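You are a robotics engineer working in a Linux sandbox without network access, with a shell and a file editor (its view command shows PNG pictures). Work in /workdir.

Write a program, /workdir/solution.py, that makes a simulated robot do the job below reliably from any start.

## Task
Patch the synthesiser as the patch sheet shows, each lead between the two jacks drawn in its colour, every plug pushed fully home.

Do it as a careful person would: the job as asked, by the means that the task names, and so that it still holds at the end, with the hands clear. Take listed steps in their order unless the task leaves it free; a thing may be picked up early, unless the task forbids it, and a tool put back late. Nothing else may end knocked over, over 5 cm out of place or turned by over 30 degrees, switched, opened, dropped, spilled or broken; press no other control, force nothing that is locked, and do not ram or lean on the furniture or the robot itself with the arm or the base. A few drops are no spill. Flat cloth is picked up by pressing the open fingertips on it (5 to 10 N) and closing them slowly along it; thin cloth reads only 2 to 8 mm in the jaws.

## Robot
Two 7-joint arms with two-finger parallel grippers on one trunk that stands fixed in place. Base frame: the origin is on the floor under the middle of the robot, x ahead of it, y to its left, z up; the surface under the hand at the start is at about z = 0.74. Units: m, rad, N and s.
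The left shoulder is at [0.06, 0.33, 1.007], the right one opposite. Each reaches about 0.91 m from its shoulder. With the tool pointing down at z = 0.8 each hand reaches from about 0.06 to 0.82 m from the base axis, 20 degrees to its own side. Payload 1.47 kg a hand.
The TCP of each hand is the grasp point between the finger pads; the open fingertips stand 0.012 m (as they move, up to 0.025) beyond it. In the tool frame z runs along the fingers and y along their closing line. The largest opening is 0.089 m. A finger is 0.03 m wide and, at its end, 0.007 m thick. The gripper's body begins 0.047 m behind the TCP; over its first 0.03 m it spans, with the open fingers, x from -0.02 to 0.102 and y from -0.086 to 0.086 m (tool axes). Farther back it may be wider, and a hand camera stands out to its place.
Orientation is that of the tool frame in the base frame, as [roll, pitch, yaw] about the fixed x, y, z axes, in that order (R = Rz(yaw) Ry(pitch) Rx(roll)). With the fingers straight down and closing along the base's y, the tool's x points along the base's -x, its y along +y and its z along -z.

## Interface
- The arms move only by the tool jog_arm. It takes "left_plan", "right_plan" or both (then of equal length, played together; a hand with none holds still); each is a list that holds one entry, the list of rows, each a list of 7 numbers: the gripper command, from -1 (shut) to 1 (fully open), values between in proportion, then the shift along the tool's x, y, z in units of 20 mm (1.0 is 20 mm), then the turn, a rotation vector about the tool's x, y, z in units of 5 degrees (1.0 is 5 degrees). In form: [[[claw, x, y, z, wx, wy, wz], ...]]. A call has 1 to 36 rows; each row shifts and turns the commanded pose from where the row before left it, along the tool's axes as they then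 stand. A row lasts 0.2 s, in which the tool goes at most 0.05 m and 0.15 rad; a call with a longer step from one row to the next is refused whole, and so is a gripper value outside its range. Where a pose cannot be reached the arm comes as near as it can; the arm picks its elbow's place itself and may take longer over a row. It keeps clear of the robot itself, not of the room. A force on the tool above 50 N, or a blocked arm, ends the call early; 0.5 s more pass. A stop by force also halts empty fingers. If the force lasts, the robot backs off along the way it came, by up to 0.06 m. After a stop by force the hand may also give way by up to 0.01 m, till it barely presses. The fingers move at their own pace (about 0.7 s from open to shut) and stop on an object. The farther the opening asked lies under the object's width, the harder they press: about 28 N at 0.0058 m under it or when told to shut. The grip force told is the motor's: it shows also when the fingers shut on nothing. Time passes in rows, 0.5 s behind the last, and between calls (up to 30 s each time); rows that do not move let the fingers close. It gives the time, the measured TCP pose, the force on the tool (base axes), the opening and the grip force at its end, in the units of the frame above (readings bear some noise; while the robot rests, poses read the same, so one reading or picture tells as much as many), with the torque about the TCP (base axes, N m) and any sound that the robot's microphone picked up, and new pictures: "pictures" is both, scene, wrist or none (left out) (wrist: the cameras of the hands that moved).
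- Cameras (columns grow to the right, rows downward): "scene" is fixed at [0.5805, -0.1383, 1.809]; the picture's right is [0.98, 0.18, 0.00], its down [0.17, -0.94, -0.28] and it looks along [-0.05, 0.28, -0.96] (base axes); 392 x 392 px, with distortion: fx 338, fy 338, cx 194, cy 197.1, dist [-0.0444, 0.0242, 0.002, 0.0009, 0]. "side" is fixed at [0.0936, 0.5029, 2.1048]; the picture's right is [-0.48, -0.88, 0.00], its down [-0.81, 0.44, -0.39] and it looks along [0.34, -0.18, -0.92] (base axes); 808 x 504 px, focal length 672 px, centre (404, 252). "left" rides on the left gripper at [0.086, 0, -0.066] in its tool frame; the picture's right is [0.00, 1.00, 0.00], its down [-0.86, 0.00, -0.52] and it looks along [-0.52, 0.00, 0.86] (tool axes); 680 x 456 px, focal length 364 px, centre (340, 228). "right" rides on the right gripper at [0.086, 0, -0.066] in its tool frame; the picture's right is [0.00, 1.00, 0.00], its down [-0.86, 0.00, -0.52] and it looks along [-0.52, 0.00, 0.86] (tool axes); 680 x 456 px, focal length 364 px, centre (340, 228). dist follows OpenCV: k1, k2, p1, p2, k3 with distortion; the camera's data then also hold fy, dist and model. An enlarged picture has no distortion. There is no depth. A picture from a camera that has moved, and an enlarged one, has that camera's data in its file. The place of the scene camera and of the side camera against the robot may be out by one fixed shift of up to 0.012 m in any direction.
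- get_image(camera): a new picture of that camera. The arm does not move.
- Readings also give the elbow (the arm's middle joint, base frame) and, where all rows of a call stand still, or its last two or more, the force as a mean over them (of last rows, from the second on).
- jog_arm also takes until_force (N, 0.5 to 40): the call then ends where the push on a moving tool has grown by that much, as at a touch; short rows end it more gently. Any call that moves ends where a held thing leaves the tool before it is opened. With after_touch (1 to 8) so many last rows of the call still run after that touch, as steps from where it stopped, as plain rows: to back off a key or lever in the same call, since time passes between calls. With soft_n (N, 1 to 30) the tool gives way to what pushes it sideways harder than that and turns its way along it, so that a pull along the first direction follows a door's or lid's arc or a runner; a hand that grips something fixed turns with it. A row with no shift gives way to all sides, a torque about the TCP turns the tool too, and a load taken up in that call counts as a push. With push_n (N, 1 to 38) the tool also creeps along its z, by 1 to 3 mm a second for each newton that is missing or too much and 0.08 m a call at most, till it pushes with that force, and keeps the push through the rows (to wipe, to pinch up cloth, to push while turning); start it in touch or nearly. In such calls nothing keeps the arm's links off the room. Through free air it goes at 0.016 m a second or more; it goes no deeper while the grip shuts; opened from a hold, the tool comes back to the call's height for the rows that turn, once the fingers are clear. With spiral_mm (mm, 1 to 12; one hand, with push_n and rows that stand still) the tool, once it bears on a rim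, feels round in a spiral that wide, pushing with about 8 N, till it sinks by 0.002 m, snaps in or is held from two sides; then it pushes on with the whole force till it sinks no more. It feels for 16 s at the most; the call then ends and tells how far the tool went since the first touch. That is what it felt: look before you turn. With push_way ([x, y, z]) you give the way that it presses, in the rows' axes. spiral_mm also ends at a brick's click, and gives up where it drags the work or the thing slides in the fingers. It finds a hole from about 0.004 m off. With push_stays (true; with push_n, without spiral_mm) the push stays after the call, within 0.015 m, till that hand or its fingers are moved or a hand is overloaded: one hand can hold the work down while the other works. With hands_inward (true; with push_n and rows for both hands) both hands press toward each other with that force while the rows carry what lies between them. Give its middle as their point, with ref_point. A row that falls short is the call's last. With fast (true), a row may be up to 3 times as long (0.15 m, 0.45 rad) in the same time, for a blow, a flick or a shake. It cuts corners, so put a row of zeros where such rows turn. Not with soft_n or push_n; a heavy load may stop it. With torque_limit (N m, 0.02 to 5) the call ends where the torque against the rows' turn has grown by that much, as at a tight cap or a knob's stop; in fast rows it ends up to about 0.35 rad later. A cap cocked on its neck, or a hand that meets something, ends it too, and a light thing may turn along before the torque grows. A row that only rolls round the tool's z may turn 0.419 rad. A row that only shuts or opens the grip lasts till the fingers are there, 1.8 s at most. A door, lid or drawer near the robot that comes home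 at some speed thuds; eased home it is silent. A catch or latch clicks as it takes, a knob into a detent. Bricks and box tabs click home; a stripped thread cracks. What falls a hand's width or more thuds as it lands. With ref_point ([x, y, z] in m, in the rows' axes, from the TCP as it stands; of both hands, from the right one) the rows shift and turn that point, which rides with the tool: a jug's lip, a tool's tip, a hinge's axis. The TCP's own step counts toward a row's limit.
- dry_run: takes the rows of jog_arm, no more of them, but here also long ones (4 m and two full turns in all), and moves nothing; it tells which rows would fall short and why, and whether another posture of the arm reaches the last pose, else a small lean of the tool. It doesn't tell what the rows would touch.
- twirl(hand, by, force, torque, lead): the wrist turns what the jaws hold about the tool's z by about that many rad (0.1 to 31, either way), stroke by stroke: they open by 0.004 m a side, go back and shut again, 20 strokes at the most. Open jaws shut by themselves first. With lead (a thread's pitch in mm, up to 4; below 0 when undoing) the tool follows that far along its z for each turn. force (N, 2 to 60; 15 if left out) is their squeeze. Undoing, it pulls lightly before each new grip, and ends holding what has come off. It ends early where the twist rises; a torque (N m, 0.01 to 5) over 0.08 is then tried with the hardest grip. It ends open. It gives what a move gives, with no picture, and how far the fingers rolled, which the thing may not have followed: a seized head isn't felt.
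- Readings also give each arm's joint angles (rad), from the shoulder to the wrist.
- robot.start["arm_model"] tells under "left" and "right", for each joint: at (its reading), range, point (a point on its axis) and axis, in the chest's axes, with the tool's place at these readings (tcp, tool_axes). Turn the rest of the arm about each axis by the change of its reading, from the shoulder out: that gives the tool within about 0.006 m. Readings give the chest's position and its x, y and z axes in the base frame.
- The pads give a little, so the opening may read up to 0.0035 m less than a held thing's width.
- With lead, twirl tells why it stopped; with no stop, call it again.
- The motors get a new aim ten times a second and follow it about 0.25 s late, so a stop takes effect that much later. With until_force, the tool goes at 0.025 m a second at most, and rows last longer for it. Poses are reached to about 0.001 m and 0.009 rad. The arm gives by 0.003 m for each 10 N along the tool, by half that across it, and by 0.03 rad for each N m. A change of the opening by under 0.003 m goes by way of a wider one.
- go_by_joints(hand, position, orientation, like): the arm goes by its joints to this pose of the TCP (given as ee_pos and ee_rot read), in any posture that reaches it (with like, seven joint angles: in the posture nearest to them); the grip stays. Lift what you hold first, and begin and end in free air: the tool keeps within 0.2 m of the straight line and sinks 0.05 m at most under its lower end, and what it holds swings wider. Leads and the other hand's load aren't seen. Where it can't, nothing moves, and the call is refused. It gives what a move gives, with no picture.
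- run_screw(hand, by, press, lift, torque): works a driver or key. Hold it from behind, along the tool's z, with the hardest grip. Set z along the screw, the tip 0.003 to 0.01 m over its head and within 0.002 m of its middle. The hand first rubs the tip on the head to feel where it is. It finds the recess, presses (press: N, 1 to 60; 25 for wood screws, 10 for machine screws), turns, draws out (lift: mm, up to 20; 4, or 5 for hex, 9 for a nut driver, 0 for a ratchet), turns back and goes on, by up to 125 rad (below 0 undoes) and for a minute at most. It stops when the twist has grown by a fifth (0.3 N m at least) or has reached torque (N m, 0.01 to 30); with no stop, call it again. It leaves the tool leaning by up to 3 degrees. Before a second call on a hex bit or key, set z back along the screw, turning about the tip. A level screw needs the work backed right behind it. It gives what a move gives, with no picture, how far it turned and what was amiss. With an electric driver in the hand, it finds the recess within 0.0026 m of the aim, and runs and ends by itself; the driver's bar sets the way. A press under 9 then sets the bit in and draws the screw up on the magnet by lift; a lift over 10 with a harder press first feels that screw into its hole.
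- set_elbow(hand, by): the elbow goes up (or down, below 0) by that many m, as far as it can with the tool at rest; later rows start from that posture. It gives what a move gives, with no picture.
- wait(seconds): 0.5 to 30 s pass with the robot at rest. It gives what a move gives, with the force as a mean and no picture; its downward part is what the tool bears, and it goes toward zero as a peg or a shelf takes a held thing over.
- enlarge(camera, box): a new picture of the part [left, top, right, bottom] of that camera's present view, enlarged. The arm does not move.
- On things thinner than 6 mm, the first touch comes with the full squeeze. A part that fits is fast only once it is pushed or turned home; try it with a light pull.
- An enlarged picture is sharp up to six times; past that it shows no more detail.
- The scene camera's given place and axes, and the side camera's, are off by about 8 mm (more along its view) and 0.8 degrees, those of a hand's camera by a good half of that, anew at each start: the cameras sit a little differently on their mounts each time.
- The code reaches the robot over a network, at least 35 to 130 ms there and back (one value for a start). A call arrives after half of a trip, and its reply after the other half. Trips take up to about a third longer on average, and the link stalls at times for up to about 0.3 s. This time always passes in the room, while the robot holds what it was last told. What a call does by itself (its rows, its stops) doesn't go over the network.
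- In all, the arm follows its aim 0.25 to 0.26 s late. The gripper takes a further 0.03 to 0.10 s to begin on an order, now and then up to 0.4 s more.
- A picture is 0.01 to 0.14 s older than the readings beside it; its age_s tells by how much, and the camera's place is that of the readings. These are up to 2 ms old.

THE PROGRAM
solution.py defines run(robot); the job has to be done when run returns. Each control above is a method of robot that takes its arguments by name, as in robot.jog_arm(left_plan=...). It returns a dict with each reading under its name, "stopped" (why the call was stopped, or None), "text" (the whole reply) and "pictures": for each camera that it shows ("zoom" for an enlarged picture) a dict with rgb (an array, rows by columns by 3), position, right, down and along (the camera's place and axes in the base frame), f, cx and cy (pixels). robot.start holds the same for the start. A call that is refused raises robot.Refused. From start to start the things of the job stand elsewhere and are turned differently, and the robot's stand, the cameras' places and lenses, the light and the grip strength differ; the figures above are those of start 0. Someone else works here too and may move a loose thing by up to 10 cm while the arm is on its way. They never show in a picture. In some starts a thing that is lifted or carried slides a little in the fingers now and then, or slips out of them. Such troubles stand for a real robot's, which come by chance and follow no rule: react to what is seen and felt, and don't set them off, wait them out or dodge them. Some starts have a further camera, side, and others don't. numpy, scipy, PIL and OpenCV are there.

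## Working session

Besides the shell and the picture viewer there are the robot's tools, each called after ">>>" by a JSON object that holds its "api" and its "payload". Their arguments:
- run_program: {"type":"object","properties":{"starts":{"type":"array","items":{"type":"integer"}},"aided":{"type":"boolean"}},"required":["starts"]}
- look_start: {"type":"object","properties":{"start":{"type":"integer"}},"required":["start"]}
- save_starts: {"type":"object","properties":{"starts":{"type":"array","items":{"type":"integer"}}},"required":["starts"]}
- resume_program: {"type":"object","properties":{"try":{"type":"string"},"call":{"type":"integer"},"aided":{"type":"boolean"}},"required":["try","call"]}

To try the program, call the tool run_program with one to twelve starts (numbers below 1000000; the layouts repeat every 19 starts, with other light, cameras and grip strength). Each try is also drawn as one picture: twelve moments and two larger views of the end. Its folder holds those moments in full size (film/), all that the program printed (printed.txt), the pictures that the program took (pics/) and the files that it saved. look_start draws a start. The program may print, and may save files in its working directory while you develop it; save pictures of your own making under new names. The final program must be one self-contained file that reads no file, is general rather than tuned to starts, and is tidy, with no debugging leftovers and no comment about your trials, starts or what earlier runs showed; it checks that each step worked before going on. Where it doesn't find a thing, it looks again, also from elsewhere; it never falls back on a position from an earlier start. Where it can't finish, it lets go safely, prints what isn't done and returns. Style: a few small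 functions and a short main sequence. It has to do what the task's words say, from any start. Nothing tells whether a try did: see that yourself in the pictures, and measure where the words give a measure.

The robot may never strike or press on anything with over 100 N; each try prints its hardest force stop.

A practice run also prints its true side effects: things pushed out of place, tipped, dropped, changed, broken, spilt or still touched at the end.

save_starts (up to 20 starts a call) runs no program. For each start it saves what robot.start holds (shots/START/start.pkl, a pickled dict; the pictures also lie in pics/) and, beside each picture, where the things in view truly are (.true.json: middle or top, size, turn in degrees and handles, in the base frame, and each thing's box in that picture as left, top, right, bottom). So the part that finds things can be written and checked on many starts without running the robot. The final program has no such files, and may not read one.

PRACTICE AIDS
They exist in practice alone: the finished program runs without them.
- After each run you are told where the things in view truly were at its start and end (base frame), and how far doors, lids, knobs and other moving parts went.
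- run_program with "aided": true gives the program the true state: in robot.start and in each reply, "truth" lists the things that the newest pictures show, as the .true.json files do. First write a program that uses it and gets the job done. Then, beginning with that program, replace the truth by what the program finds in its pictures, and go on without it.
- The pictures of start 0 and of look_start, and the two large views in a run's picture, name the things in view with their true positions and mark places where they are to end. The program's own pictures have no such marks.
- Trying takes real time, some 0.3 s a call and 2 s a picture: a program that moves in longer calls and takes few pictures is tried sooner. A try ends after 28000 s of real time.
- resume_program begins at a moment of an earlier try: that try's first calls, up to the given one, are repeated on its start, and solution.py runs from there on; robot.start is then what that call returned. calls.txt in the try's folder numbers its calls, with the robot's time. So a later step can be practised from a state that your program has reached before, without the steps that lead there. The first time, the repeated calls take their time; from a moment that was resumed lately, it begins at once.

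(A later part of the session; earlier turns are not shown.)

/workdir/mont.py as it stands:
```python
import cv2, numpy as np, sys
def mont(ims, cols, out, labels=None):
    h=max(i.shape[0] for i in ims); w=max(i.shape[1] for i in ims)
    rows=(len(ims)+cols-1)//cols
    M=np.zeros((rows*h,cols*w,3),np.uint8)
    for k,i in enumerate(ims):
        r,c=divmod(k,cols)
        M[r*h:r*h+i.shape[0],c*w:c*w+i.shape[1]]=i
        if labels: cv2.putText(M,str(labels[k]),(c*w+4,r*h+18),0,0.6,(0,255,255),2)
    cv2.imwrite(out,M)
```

View /workdir/v/w.png

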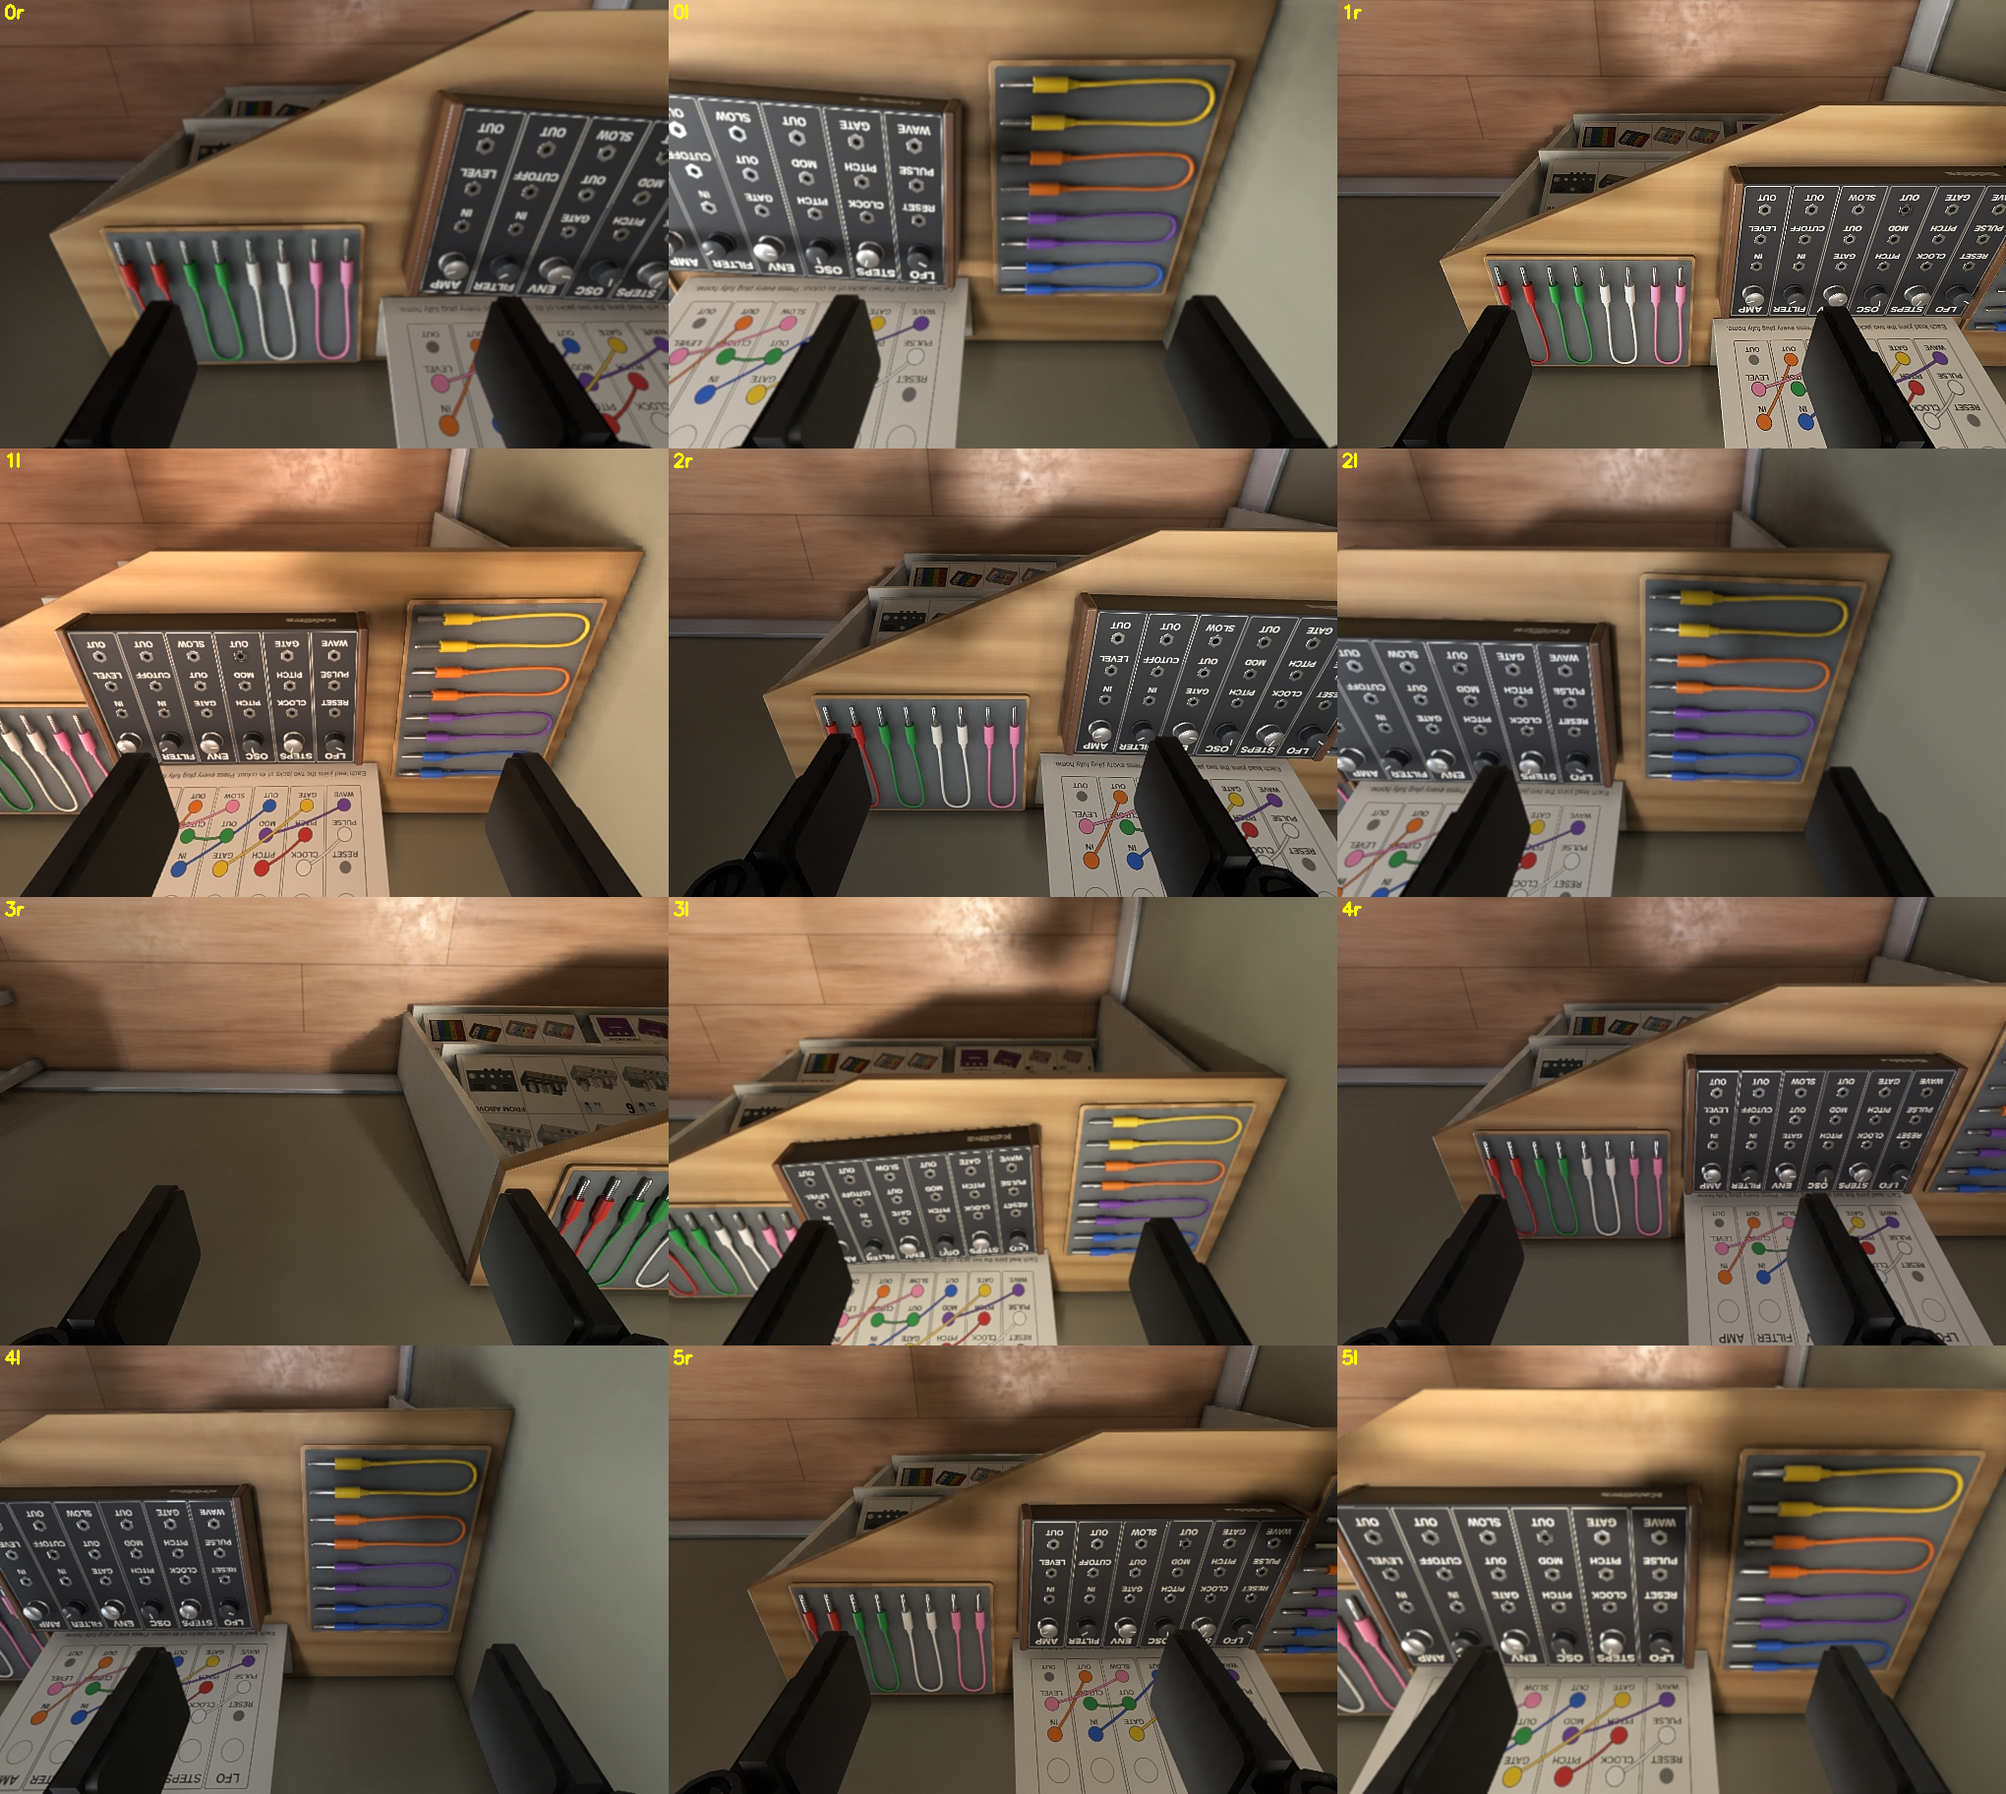

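```bash
cd /workdir; cat > lib0.py <<'E'
import time, pickle
import numpy as np, cv2
from scipy.spatial.transform import Rotation as Rot
np.set_printoptions(precision=4, suppress=True, linewidth=160)
A=np.array
def unit(v):
    v=A(v,float); return v/np.linalg.norm(v)
def frame(z,x):
    z=unit(z); x=unit(A(x,float)-z*np.dot(x,z)); return np.column_stack([x,np.cross(z,x),z])
class Bot:
    def __init__(s,robot):
        s.r=robot; s.st=robot.start; s.claw={h:min(1,s.st[h+'_grip_width']/0.0445-1) for h in('left','right')}; s.log=[]
    def pose(s,h):
        return A(s.st[h+'_ee_pos']),Rot.from_euler('xyz',s.st[h+'_ee_rot']).as_matrix()
    def call(s,name,tag='',**k):
        t=time.time(); o=getattr(s.r,name)(**k)
        if 'left_ee_pos' in o: s.st=o
        rec={a:b for a,b in o.items() if a not in('pictures','text')}
        rec['pics']={c:{a:b for a,b in p.items() if a!='rgb'} for c,p in (o.get('pictures') or {}).items()}
        rec['tag']=tag; rec['name']=name
        for c,p in (o.get('pictures') or {}).items():
            cv2.imwrite(f'm_{len(s.log):03d}_{c}.png',p['rgb'][...,::-1])
        s.log.append(rec); pickle.dump(s.log,open('log.pkl','wb'))
        print(f'[{len(s.log)-1}] {name} {tag} real {time.time()-t:.1f} t={o.get("time_s")} stop={o.get("stopped")} snd={o.get("sound")}',flush=True)
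        return o
    def rows(s,h,ways,step=0.04,turn=0.13,n=None):
        p,R=s.pose(h); out=[]
        for (q,Q) in ways:
            rv=Rot.from_matrix(R.T@Q).as_rotvec()
            k=n or max(1,int(np.ceil(max(np.linalg.norm(q-p)/step,np.linalg.norm(rv)/turn))))
            d=(A(q)-p)/k
            for i in range(k):
                out.append([s.claw[h],*(R.T@d/0.02),*(rv/k/np.radians(5))]); R=R@Rot.from_rotvec(rv/k).as_matrix()
            p=A(q)
        return [[float(x) for x in r] for r in out]
    def move(s,h,p,R=None,step=0.04,turn=0.13,tag='',**k):
        if R is None: R=s.pose(h)[1]
        rows=s.rows(h,[(A(p,float),R)],step,turn)
        for i in range(0,len(rows),36):
            o=s.call('jog_arm',tag,**{h+'_plan':[rows[i:i+36]]},**k)
        q,Q=s.pose(h)
        print('   ',h,q,'err',(q-p)*1000,'rot',round(np.linalg.norm(Rot.from_matrix(R.T@Q).as_rotvec()),4),'F',o[h+'_force'],'w',o[h+'_grip_width'],'q',o[h+'_joint angles'])
        return o
    def grip(s,h,w,n=2,**k):
        s.claw[h]=float(np.clip(w/0.0445-1,-1,1))
        o=s.call('jog_arm','grip',**{h+'_plan':[[[s.claw[h],0,0,0,0,0,0]]*n]},**k)
        print('    width',o[h+'_grip_width'],o[h+'_finger_force'],'F',o[h+'_force'])
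        return o
    def pic(s,c,tag=''): return s.call('get_image',tag,camera=c)['pictures'][c]
    def zoom(s,c,box,tag=''): return s.call('enlarge',tag,camera=c,box=box)['pictures']['zoom']
DOWN=frame([0,0,-1],[-1,0,0])
def Rz(a): return Rot.from_euler('z',a,degrees=True).as_matrix()
def Ry(a): return Rot.from_euler('y',a,degrees=True).as_matrix()
def Rx(a): return Rot.from_euler('x',a,degrees=True).as_matrix()
E
cat > e1.py <<'E'
def run(robot):
    b=Bot(robot)
    o=b.move('right',[0.46,-0.25,1.0])
    print(o['text']); print(o.keys())
    o=b.move('left',[0.47,0.22,0.98],pictures='wrist')
    z=b.zoom('left',[170,60,510,288]); print(z['rgb'].shape,z['f'],z['cx'],z['cy'],z['along'])
    z=b.zoom('left',[300,100,400,200]); print(z['rgb'].shape,z['f'],z['cx'],z['cy'],z['along'])
    b.move('left',[0.55,0.22,0.92],pictures='wrist')
    b.move('left',[0.50,0.30,0.90],Rz(-30)@DOWN,pictures='wrist')
    b.move('left',[0.55,0.30,0.92],Rz(-80)@DOWN,pictures='wrist')
    b.move('left',[0.58,0.2,0.95],Rz(-170)@DOWN,pictures='wrist')
    b.move('left',[0.50,0.22,0.98],Rz(-80)@DOWN)
    b.move('left',[0.50,0.22,0.98],Ry(-35)@DOWN,pictures='wrist')
    b.zoom('left',[170,60,510,288])
    b.move('right',[0.60,-0.12,0.83],pictures='wrist')
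    b.zoom('right',[227,100,453,252])
    for w in (0.06,0.04,0.026,0.013,0):
        b.grip('right',w,pictures='wrist')
    b.grip('right',0.026)
    b.move('right',[0.56,-0.12,0.83])
    o=b.move('right',[0.56,-0.12,0.75],step=0.005,until_force=3)
    print(o['text'])
    b.move('right',[0.56,-0.12,0.83])
    b.move('right',[0.70,-0.137,0.80])
    o=b.move('right',[0.70,-0.137,0.75],step=0.005,until_force=3,pictures='both')
    print(o['text'])
    b.move('right',[0.70,-0.137,0.85])
    o=b.call('dry_run',right_plan=[[[1,-10,0,0,0,0,0]]])
    print(o)
E
cat lib0.py e1.py > solution.py
```

```text
(no output)
```

>>> {"api": "run_program", "payload": {"starts": [0], "aided": true}}

```text
start 0: the program ran to its end; ended at 38 s after 26 calls; force stops 0; side effects: none; picture: runs/002_start0/film.png
truly, at the start (base frame, m): synthesiser cable middle [0.718, -0.103, 0.751]; synthesiser cable plug middle [0.617, -0.086, 0.754], turned -90.0 degrees; synthesiser cable plug middle [0.618, -0.12, 0.754], turned -90.0 degrees; synthesiser cable middle [0.6, 0.552, 0.751]; synthesiser cable plug middle [0.584, 0.451, 0.754], turned 0.0 degrees; synthesiser cable plug middle [0.618, 0.451, 0.754], turned 0.0 degrees; synthesiser cable middle [0.719, -0.241, 0.751]; synthesiser cable plug middle [0.618, -0.224, 0.754], turned -90.0 degrees; synthesiser cable plug middle [0.619, -0.258, 0.754], turned -90.0 degrees; synthesiser cable middle [0.462, 0.55, 0.751]; synthesiser cable plug middle [0.446, 0.45, 0.754], turned 0.0 degrees; synthesiser cable plug middle [0.48, 0.45, 0.754], turned 0.0 degrees; synthesiser cable middle [0.669, 0.552, 0.751]; synthesiser cable plug middle [0.653, 0.451, 0.754], turned 0.0 degrees; synthesiser cable plug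 middle [0.687, 0.452, 0.754], turned 0.0 degrees; synthesiser cable middle [0.719, -0.172, 0.751]
truly, at the end (base frame, m): synthesiser cable middle [0.718, -0.102, 0.751]; synthesiser cable plug middle [0.617, -0.086, 0.754], turned -90.0 degrees; synthesiser cable plug middle [0.618, -0.12, 0.754], turned -90.0 degrees; synthesiser cable middle [0.6, 0.552, 0.751]; synthesiser cable plug middle [0.584, 0.451, 0.754], turned 0.0 degrees; synthesiser cable plug middle [0.618, 0.451, 0.754], turned 0.0 degrees; synthesiser cable middle [0.719, -0.241, 0.751]; synthesiser cable plug middle [0.618, -0.224, 0.754], turned -90.0 degrees; synthesiser cable plug middle [0.619, -0.258, 0.754], turned -90.0 degrees; synthesiser cable middle [0.462, 0.55, 0.751]; synthesiser cable plug middle [0.446, 0.45, 0.754], turned 0.0 degrees; synthesiser cable plug middle [0.48, 0.45, 0.754], turned 0.0 degrees; synthesiser cable middle [0.669, 0.552, 0.751]; synthesiser cable plug middle [0.653, 0.451, 0.754], turned 0.0 degrees; synthesiser cable plug middle [0.687, 0.452, 0.754], turned 0.0 degrees; synthesiser cable middle [0.718, -0.171, 0.751]
75]], 'top_z': 0.754}, {'name': 'synthesiser cable plug', 'centre': [0.617, -0.086, 0.754], 'size': [0.013, 0.013, 0.07], 'yaw': -90.0, 'tilt': 90, 'foot_top_z': [0.748, 0.761]}, {'name': 'synthesiser cable plug', 'centre': [0.618, -0.12, 0.754], 'size': [0.013, 0.013, 0.07], 'yaw': -90.0, 'tilt': 90, 'foot_top_z': [0.748, 0.761]}, {'name': 'synthesiser cable', 'centre': [0.6, 0.552, 0.751], 'corners': [[0.587, 0.607, 0.75], [0.584, 0.484, 0.754], [0.617, 0.484, 0.754], [0.612, 0.607, 0.75]], 'top_z': 0.754}, {'name': 'synthesiser cable plug', 'centre': [0.584, 0.451, 0.754], 'size': [0.013, 0.013, 0.07], 'yaw': 0.0, 'tilt': 90, 'foot_top_z':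 [0.748, 0.761]}, {'name': 'synthesiser cable plug', 'centre': [0.618, 0.451, 0.754], 'size': [0.013, 0.013, 0.07], 'yaw': 0.0, 'tilt': 90, 'foot_top_z': [0.748, 0.761]}, {'name': 'synthesiser cable', 'centre': [0.719, -0.241, 0.751], 'corners': [[0.651, -0.224, 0.754], [0.652, -0.258, 0.754], [0.774, -0.253, 0.75], [0.774, -0.227, 0.75]], 'top_z': 0.754}, {'name': 'synthesiser cable plug', 'centre': [0.618, -0.224, 0.754], 'size': [0.013, 0.013, 0.07], 'yaw': -90.0, 'tilt': 90, 'foot_top_z': [0.748, 0.761]}, {'name': 'synthesiser cable plug', 'centre': [0.619, -0.258, 0.754], 'size': [0.013, 0.013, 0.07], 'yaw': -90.0, 'tilt': 90, 'foot_top_z': [0.748, 0.761]}, {'name': 'synthesiser cable', 'centre': [0.462, 0.55, 0.751], 'corners': [[0.449, 0.606, 0.75], [0.446, 0.483, 0.754], [0.479, 0.483, 0.754], [0.474, 0.606, 0.75]], 'top_z': 0.754}, {'name': 'synthesiser cable plug', 'centre': [0.446, 0.45, 0.754], 'size': [0.013, 0.013, 0.07], 'yaw': 0.0, 'tilt': 90, 'foot_top_z': [0.748, 0.761]}, {'name': 'synthesiser cable plug', 'centre': [0.48, 0.45, 0.754], 'size': [0.013, 0.013, 0.07], 'yaw': 0.0, 'tilt': 90, 'foot_top_z': [0.748, 0.761]}, {'name': 'synthesiser cable', 'centre': [0.669, 0.552, 0.751], 'corners': [[0.656, 0.607, 0.75], [0.653, 0.484, 0.754], [0.686, 0.485, 0.754], [0.681, 0.608, 0.75]], 'top_z': 0.754}, {'name': 'synthesiser cable plug', 'centre': [0.653, 0.451, 0.754], 'size': [0.013, 0.013, 0.07], 'yaw': 0.0, 'tilt': 90, 'foot_top_z': [0.748, 0.761]}, {'name': 'synthesiser cable plug', 'centre': [0.687, 0.452, 0.754], 'size': [0.013, 0.013, 0.07], 'yaw': 0.0, 'tilt': 90, 'foot_top_z': [0.748, 0.761]}, {'name': 'synthesiser cable', 'centre': [0.718, -0.171, 0.751], 'corners': [[0.651, -0.155, 0.754], [0.651, -0.189, 0.754], [0.774, -0.184, 0.75], [0.773, -0.158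, 0.75]], 'top_z': 0.754}], 'pictures': {}}
```

```bash
cd /workdir; ls runs/002_start0 runs/002_start0/*/ | head -80 | tr '\n' ' '; cut -c1-330 runs/002_start0/printed.txt | grep -v -E '^(left|right|chest)' 
```

```text
runs/002_start0: calls.txt film film.png log.pkl m_001_left.png m_002_zoom.png m_003_zoom.png m_004_left.png m_005_left.png m_006_left.png m_007_left.png m_009_left.png m_010_zoom.png m_011_right.png m_012_zoom.png m_013_right.png m_014_right.png m_015_right.png m_016_right.png m_017_right.png m_023_right.png m_023_scene.png pics printed.txt solution.py  runs/002_start0/film/: 00_0s.png 01_5s.png 02_5s.png 03_12s.png 04_18s.png 05_23s.png 06_23s.png 07_29s.png 08_34s.png 09_37s.png 10_37s.png 11_38s.png  runs/002_start0/pics/: 000_left.json 000_left.png 000_right.json 000_right.png 000_scene.json 000_scene.png 000_side.json 000_side.png 002_left.json 002_left.png 003_zoom.json 003_zoom.png 004_zoom.json 004_zoom.png 005_left.json 005_left.png 007_left.json 007_left.png 008_left.json 008_left.png 009_left.json 009_left.png 012_left.json 012_left.png 014_zoom.json 014_zoom.png 015_right.json 015_right.png 016_zoom.json 016_zoom.png 017_right.json 017_right.png 019_right.json 019_right.png 020_right.json 020_right.png 021_right.json 021_right.png [0] jog_arm  real 1.3 t=1.8 stop=None snd=None
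    right [ 0.4595 -0.2512  0.9984] err [-0.5 -1.2 -1.6] rot 0.0016 F [0.0, -0.8, -0.3] w 0.0888 q [0.161, -0.229, 0.03, 2.19, 0.009, 1.178, -2.958]
time_s: 1.8
dict_keys(['stopped', 'text', 'time_s', 'left_ee_pos', 'left_ee_rot', 'left_force', 'left_moment', 'left_grip_width', 'left_finger_force', 'left_joint angles', 'left_elbow', 'right_ee_pos', 'right_ee_rot', 'right_force', 'right_moment', 'right_grip_width', 'right_finger_force', 'right_joint angles', 'right_elbow', "right joints 
[1] jog_arm  real 2.4 t=3.6 stop=None snd=None
    left [0.4718 0.2208 0.9796] err [ 1.8  0.8 -0.4] rot 0.0038 F [-0.3, 0.3, 0.2] w 0.0886 q [-1.042, -0.428, 1.154, 2.147, 0.415, 1.21, 3.065]
[2] enlarge  real 1.5 t=None stop=None snd=None
(456, 680, 3) 727.5 340.0 336.0 [ 0.5162  0.0028 -0.8565]
[3] enlarge  real 0.8 t=None stop=None snd=None
(456, 680, 3) 1658.7 294.4 583.7 [ 0.5172  0.0029 -0.8559]
[4] jog_arm  real 1.9 t=5.0 stop=None snd=None
    left [0.549  0.219  0.9212] err [-1.  -1.   1.2] rot 0.0047 F [-0.6, 0.6, 0.3] w 0.0886 q [-1.717, -0.569, 1.747, 1.957, 0.618, 1.157, 2.925]
[5] jog_arm  real 2.1 t=6.6 stop=None snd=None
    left [0.4992 0.2994 0.8985] err [-0.8 -0.6 -1.5] rot 0.0016 F [0.6, 0.2, -0.7] w 0.0886 q [-1.51, -0.344, 1.515, 2.246, 0.422, 0.956, 2.367]
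[6] jog_arm  real 2.4 t=8.6 stop=None snd=None
    left [0.5513 0.3008 0.9221] err [1.3 0.8 2.1] rot 0.0053 F [-0.5, 1.0, 0.3] w 0.0886 q [-1.953, -0.309, 1.927, 2.021, 0.337, 1.031, 1.555]
[7] jog_arm  real 2.9 t=11.8 stop=None snd=None
    left [0.5791 0.1999 0.9487] err [-0.9 -0.1 -1.3] rot 0.0077 F [0.2, 0.6, 1.0] w 0.0886 q [-2.135, -0.337, 2.276, 1.798, 0.283, 1.136, 0.23]
[8] jog_arm  real 2.0 t=15.0 stop=None snd=None
    left [0.5004 0.2201 0.9804] err [0.4 0.1 0.4] rot 0.0052 F [-1.2, -1.1, -0.4] w 0.0886 q [-1.829, 0.124, 2.112, 2.072, -0.112, 1.133, 2.077]
[9] jog_arm  real 2.8 t=17.6 stop=None snd=None
    left [0.5001 0.2223 0.9804] err [0.1 2.3 0.4] rot 0.3971 F [-0.1, 0.5, -0.6] w 0.0886 q [-2.817, 0.351, 3.058, 2.534, -0.077, 0.487, 3.054]
[10] enlarge  real 0.8 t=None stop=None snd=None
[11] jog_arm  real 2.6 t=20.5 stop=None snd=None
    right [ 0.5986 -0.1199  0.8316] err [-1.4  0.1  1.6] rot 0.0 F [-0.1, 0.3, 0.5] w 0.0888 q [0.276, 0.513, 0.112, 1.752, -0.072, 0.881, -2.723]
[12] enlarge  real 1.0 t=None stop=None snd=None
[13] jog_arm grip real 2.1 t=22.9 stop=None snd=None
    width 0.0601 0.1 F [-0.6, 0.6, 0.4]
[14] jog_arm grip real 1.5 t=24.1 stop=None snd=None
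    width 0.0398 0.0 F [0.0, -0.3, -0.1]
[15] jog_arm grip real 1.5 t=25.3 stop=None snd=None
    width 0.026 0.1 F [0.5, 0.7, -0.8]
[16] jog_arm grip real 1.5 t=26.5 stop=None snd=None
    width 0.0126 0.1 F [0.6, -0.2, 0.2]
[17] jog_arm grip real 1.7 t=27.7 stop=None snd=None
    width 0.0 22.8 F [0.1, 0.4, 0.8]
[18] jog_arm grip real 0.8 t=28.9 stop=None snd=None
    width 0.0258 0.1 F [0.7, 0.7, -0.1]
[19] jog_arm  real 1.0 t=29.6 stop=None snd=None
    right [ 0.5601 -0.12    0.8301] err [0.1 0.  0.1] rot 0.004 F [-0.2, -0.5, 0.6] w 0.0258 q [0.281, 0.407, 0.127, 1.923, -0.072, 0.813, -2.695]
[20] jog_arm  real 2.5 t=33.1 stop=stopped in row 14 (right hand): the force on the tool changed by as much as was asked; the commanded pose now lies on the row's line, as far along as the tool got snd=None
    right [ 0.5618 -0.1196  0.7729] err [ 1.8  0.4 22.9] rot 0.004 F [0.2, 0.0, 0.4] w 0.0258 q [0.279, 0.522, 0.126, 1.936, -0.098, 0.689, -2.679]
time_s: 33.1
stopped in row 14 (right hand): the force on the tool changed by as much as was asked; the commanded pose now lies on the row's line, as far along as the tool got
[21] jog_arm  real 1.0 t=34.0 stop=None snd=None
    right [ 0.5581 -0.1193  0.8308] err [-1.9  0.7  0.8] rot 0.0 F [0.0, 0.4, -1.1] w 0.0258 q [0.262, 0.405, 0.15, 1.927, -0.08, 0.817, -2.686]
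[22] jog_arm  real 1.4 t=35.4 stop=None snd=None
    right [ 0.7004 -0.1382  0.7987] err [ 0.4 -1.2 -1.3] rot 0.002 F [0.5, 0.8, 0.5] w 0.0258 q [0.208, 0.883, 0.127, 1.227, -0.113, 1.042, -2.794]
[23] jog_arm  real 4.0 t=37.3 stop=stopped in row 7 (right hand): the force on the tool changed by as much as was asked; the commanded pose now lies on the row's line, as far along as the tool got snd=None
    right [ 0.7026 -0.1365  0.777 ] err [ 2.6  0.5 27. ] rot 0.002 F [0.2, -0.1, 0.3] w 0.0258 q [0.209, 0.923, 0.129, 1.218, -0.122, 1.007, -2.789]
time_s: 37.3
stopped in row 7 (right hand): the force on the tool changed by as much as was asked; the commanded pose now lies on the row's line, as far along as the tool got
[24] jog_arm  real 1.4 t=38.3 stop=None snd=None
    right [ 0.6977 -0.1373  0.8496] err [-2.3 -0.3 -0.4] rot 0.0 F [0.0, 0.4, -0.9] w 0.0258 q [0.199, 0.808, 0.148, 1.208, -0.119, 1.133, -2.789]
[25] dry_run  real 0.3 t=None stop=None snd=None
{'stopped': None, 'text': 'right hand would fall short: row 1 (row 1: the arm is stretched; short by 0.147 m and 0.0 rad; no clear posture reaches the last pose from here)', 'right hand would fall short': 'row 1 (row 1: the arm is stretched; short by 0.147 m and 0.0 rad; no clear posture reaches the last pose from here)', 'truth
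```

```bash
cd /workdir; python3 -c "
from mont import *
d='runs/002_start0/'
fs=['m_001_left','m_003_zoom','m_004_left','m_007_left','m_010_zoom','m_011_right','m_012_zoom','m_016_right','m_023_right']
mont([cv2.imread(d+f+'.png') for f in fs],3,'v/a.png',fs)
"; grep -n "joints" runs/002_start0/printed.txt | cut -c1-600 | head -3; cat runs/002_start0/calls.txt | head -5 | cut -c1-200
```

```text
20:right joints allow a turn about the tool's z of: [6.283, -0.175]
23:dict_keys(['stopped', 'text', 'time_s', 'left_ee_pos', 'left_ee_rot', 'left_force', 'left_moment', 'left_grip_width', 'left_finger_force', 'left_joint angles', 'left_elbow', 'right_ee_pos', 'right_ee_rot', 'right_force', 'right_moment', 'right_grip_width', 'right_finger_force', 'right_joint angles', 'right_elbow', "right joints allow a turn about the tool's z of", 'chest position', 'chest axes', 'truth', 'pictures'])
79:right joints allow a turn about the tool's z of: [6.283, -0.873]
1 1.8 s jog_arm
2 3.6 s jog_arm
3 3.7 s enlarge
4 3.8 s enlarge
5 5.0 s jog_arm
```

View /workdir/v/a.png

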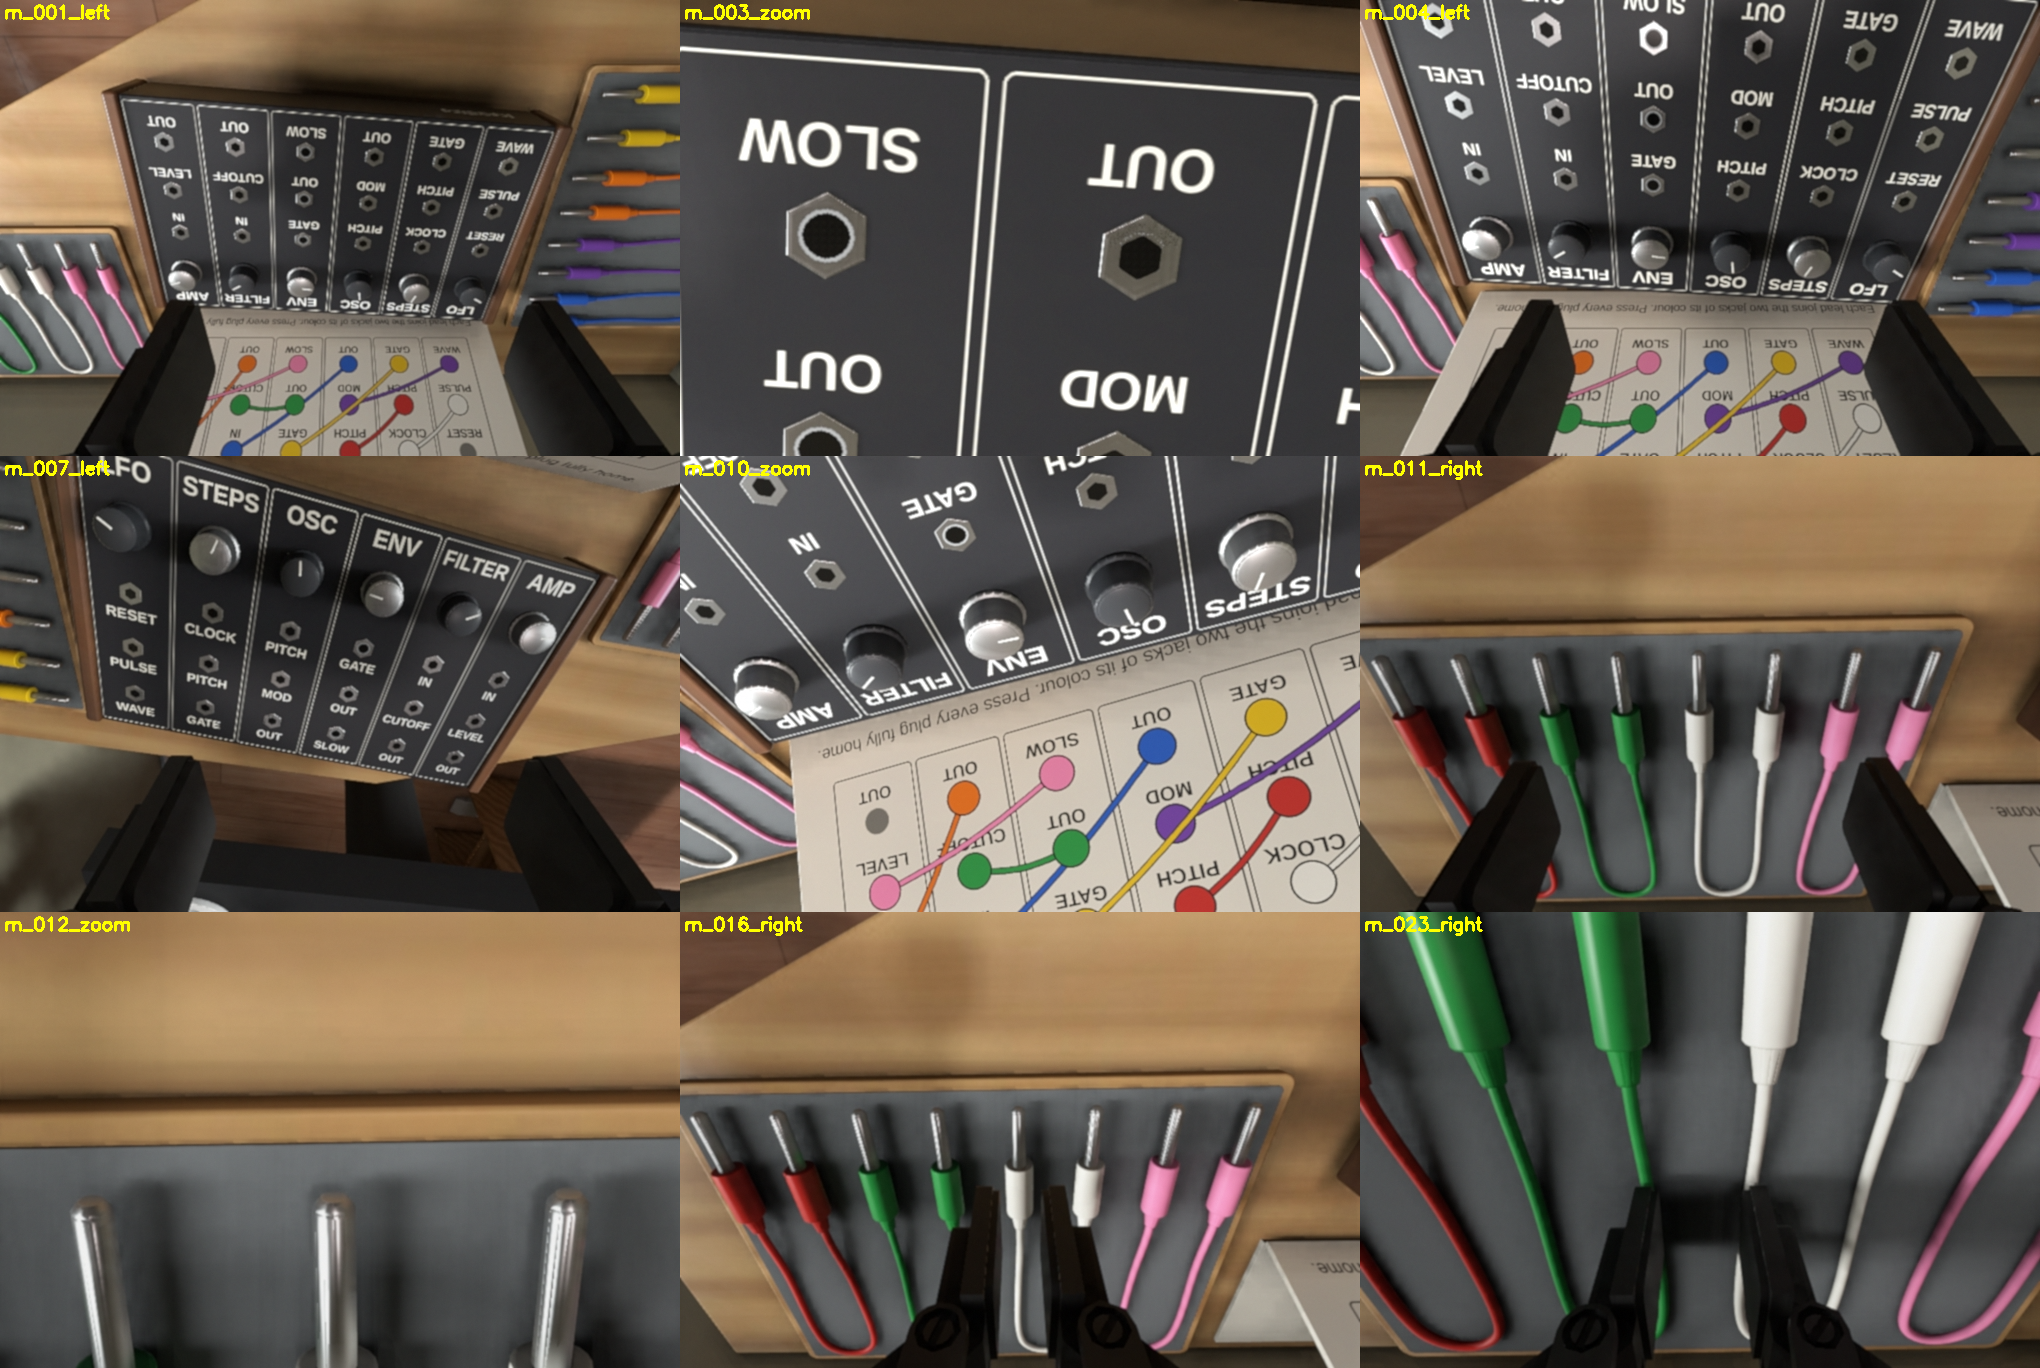

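```bash
cd /workdir; cat > t1.py <<'E'
import pickle, numpy as np
from scipy.optimize import least_squares
from scipy.spatial.transform import Rotation as Rot
np.set_printoptions(precision=4, suppress=True, linewidth=160)
L=pickle.load(open('runs/002_start0/log.pkl','rb'))
obs={1:[(508,166),(441,161),(374,157),(305,152),(235,147),(164,142),(493,211),(431,207),(368,202),(303,198),(238,194),(172,190),(480,249),(422,246),(363,243),(302,239),(241,236),(180,232)],
4:[(x-1360,y) for x,y in [(1961,63),(1860,55),(1758,47),(1653,38),(1546,30),(1437,22),(1929,139),(1839,132),(1747,126),(1653,119),(1556,112),(1458,105),(1904,201),(1822,195),(1738,190),(1653,185),(1565,179),(1476,173)]],
7:[(x,y-456) for x,y in [(135,692),(205,707),(272,720),(336,733),(397,745),(455,757),(132,647),(208,663),(280,679),(349,693),(414,707),(475,721),(130,594),(212,613),(289,631),(363,648),(433,664),(498,680)]]}
def res(v):
    P=v[6:].reshape(-1,3); r=[]
    for k,o in obs.items():
        c=L[k]['pics']['left']; C=np.column_stack([c['right'],c['down'],c['along']])
        p=c['position']+C@v[:3]; C=C@Rot.from_rotvec(v[3:6]).as_matrix()
        X=(P-p)@C; r.append((X[:,:2]/X[:,2:]*c['f']+[c['cx'],c['cy']]-np.array(o)).ravel())
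    r.append(v[:3]/0.004*.5); r.append(v[3:6]/0.008*.5)
    return np.concatenate(r)
s=least_squares(res,np.r_[np.zeros(6),np.tile([.55,.2,.79],18)])
print(s.x[:6],np.sqrt(np.mean(s.fun**2))); P=s.x[6:].reshape(3,6,3); print(P)
print(np.linalg.norm(np.diff(P,axis=0),axis=2),np.linalg.norm(np.diff(P,axis=1),axis=2))
for k in (1,4,5,6,7,9):
    c=L[k]['pics']['left']; R=Rot.from_euler('xyz',L[k]['left_ee_rot']).as_matrix(); p=np.array(L[k]['left_ee_pos'])
    print(R.T@(c['position']-p),R.T@c['along'],R.T@c['right'],c['f'])
E
python3 t1.py
```

```text
[-0.0073  0.0026  0.0016 -0.0114  0.0071 -0.0087] 0.2849705675615828
[[[0.4889 0.3409 0.7918]
  [0.4858 0.2903 0.7923]
  [0.483  0.2404 0.7923]
  [0.4798 0.1902 0.7923]
  [0.477  0.1401 0.7921]
  [0.4743 0.0903 0.7924]]

 [[0.5269 0.3383 0.7924]
  [0.5239 0.2884 0.792 ]
  [0.5208 0.2382 0.7921]
  [0.518  0.1877 0.7914]
  [0.515  0.1372 0.7914]
  [0.5118 0.0876 0.7922]]

 [[0.5645 0.336  0.7925]
  [0.5615 0.2861 0.7922]
  [0.5587 0.2361 0.7925]
  [0.5559 0.1858 0.7923]
  [0.553  0.1352 0.7921]
  [0.5496 0.0855 0.7925]]]
[[0.0381 0.0381 0.0378 0.0383 0.0381 0.0376]
 [0.0376 0.0377 0.038  0.038  0.0381 0.0378]] [[0.0507 0.0499 0.0503 0.0502 0.0498]
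 [0.05   0.0503 0.0505 0.0506 0.0498]
 [0.05   0.0501 0.0504 0.0506 0.0498]]
[ 0.0867  0.     -0.0655] [-0.5177  0.0019  0.8556] [ 0.0001  1.     -0.002 ] 363.8
[ 0.0868 -0.0001 -0.0651] [-0.5185  0.0029  0.855 ] [ 0.002   1.     -0.0023] 363.8
[ 0.0865 -0.0002 -0.0653] [-0.5176  0.003   0.8556] [ 0.0014  1.     -0.0027] 363.8
[ 0.0867 -0.0002 -0.0652] [-0.5168  0.0007  0.8561] [0.0015 1.     0.0001] 363.8
[ 0.0861  0.0001 -0.0653] [-0.5157 -0.0003  0.8567] [0.     0.9999 0.0004] 363.8
[ 0.087  -0.0001 -0.0657] [-0.5172  0.0018  0.8559] [ 0.0005  1.     -0.0018] 363.8
```

```bash
cd /workdir; cat > t2.py <<'E'
import pickle, numpy as np, cv2
from scipy.spatial.transform import Rotation as Rot
np.set_printoptions(precision=3, suppress=True, linewidth=160)
s=pickle.load(open('shots/0/start.pkl','rb'))
L=pickle.load(open('runs/002_start0/log.pkl','rb'))
v=np.array([-0.0073,0.0026,0.0016,-0.0114,0.0071,-0.0087])
def cam(c,v):
    C=np.column_stack([c['right'],c['down'],c['along']]); return c['position']+C@v[:3], C@Rot.from_rotvec(v[3:6]).as_matrix()
def top(img,c,v,z,x0=0.3,x1=0.9,y0=-0.4,y1=0.72,res=0.001):
    p,C=cam(c,v)
    ys=np.arange(y1,y0,-res); xs=np.arange(x1,x0,-res)
    X,Y=np.meshgrid(xs,ys,indexing='ij'); P=np.stack([X,Y,np.full_like(X,z)],-1)
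    Q=(P-p)@C; uv=Q[...,:2]/Q[...,2:]*c['f']+[c['cx'],c['cy']]
    return cv2.remap(img,uv[...,0].astype('f'),uv[...,1].astype('f'),cv2.INTER_LINEAR)
a=top(s['pictures']['left']['rgb'][...,::-1].copy(),s['pictures']['left'],v,0.74)
b=top(s['pictures']['right']['rgb'][...,::-1].copy(),s['pictures']['right'],v*0,0.74)
c=top(cv2.imread('runs/002_start0/m_001_left.png'),L[1]['pics']['left'],v,0.74)
M=a.copy(); M[:,400:720]=c[:,400:720]; M[:,720:]=b[:,720:]
for x in np.arange(0.3,0.9,0.1):
    r=int((0.9-x)*1000); cv2.line(M,(0,r),(M.shape[1],r),(255,255,0),1); cv2.putText(M,f'{x:.1f}',(2,r-2),0,0.5,(0,255,255))
for y in np.arange(-0.4,0.72,0.1):
    r=int((0.72-y)*1000); cv2.line(M,(r,0),(r,M.shape[0]),(255,255,0),1); cv2.putText(M,f'{y:.1f}',(r+2,14),0,0.5,(0,255,255))
cv2.imwrite('v/a.png',M)
E
python3 t2.py
```

```text
(no output)
```

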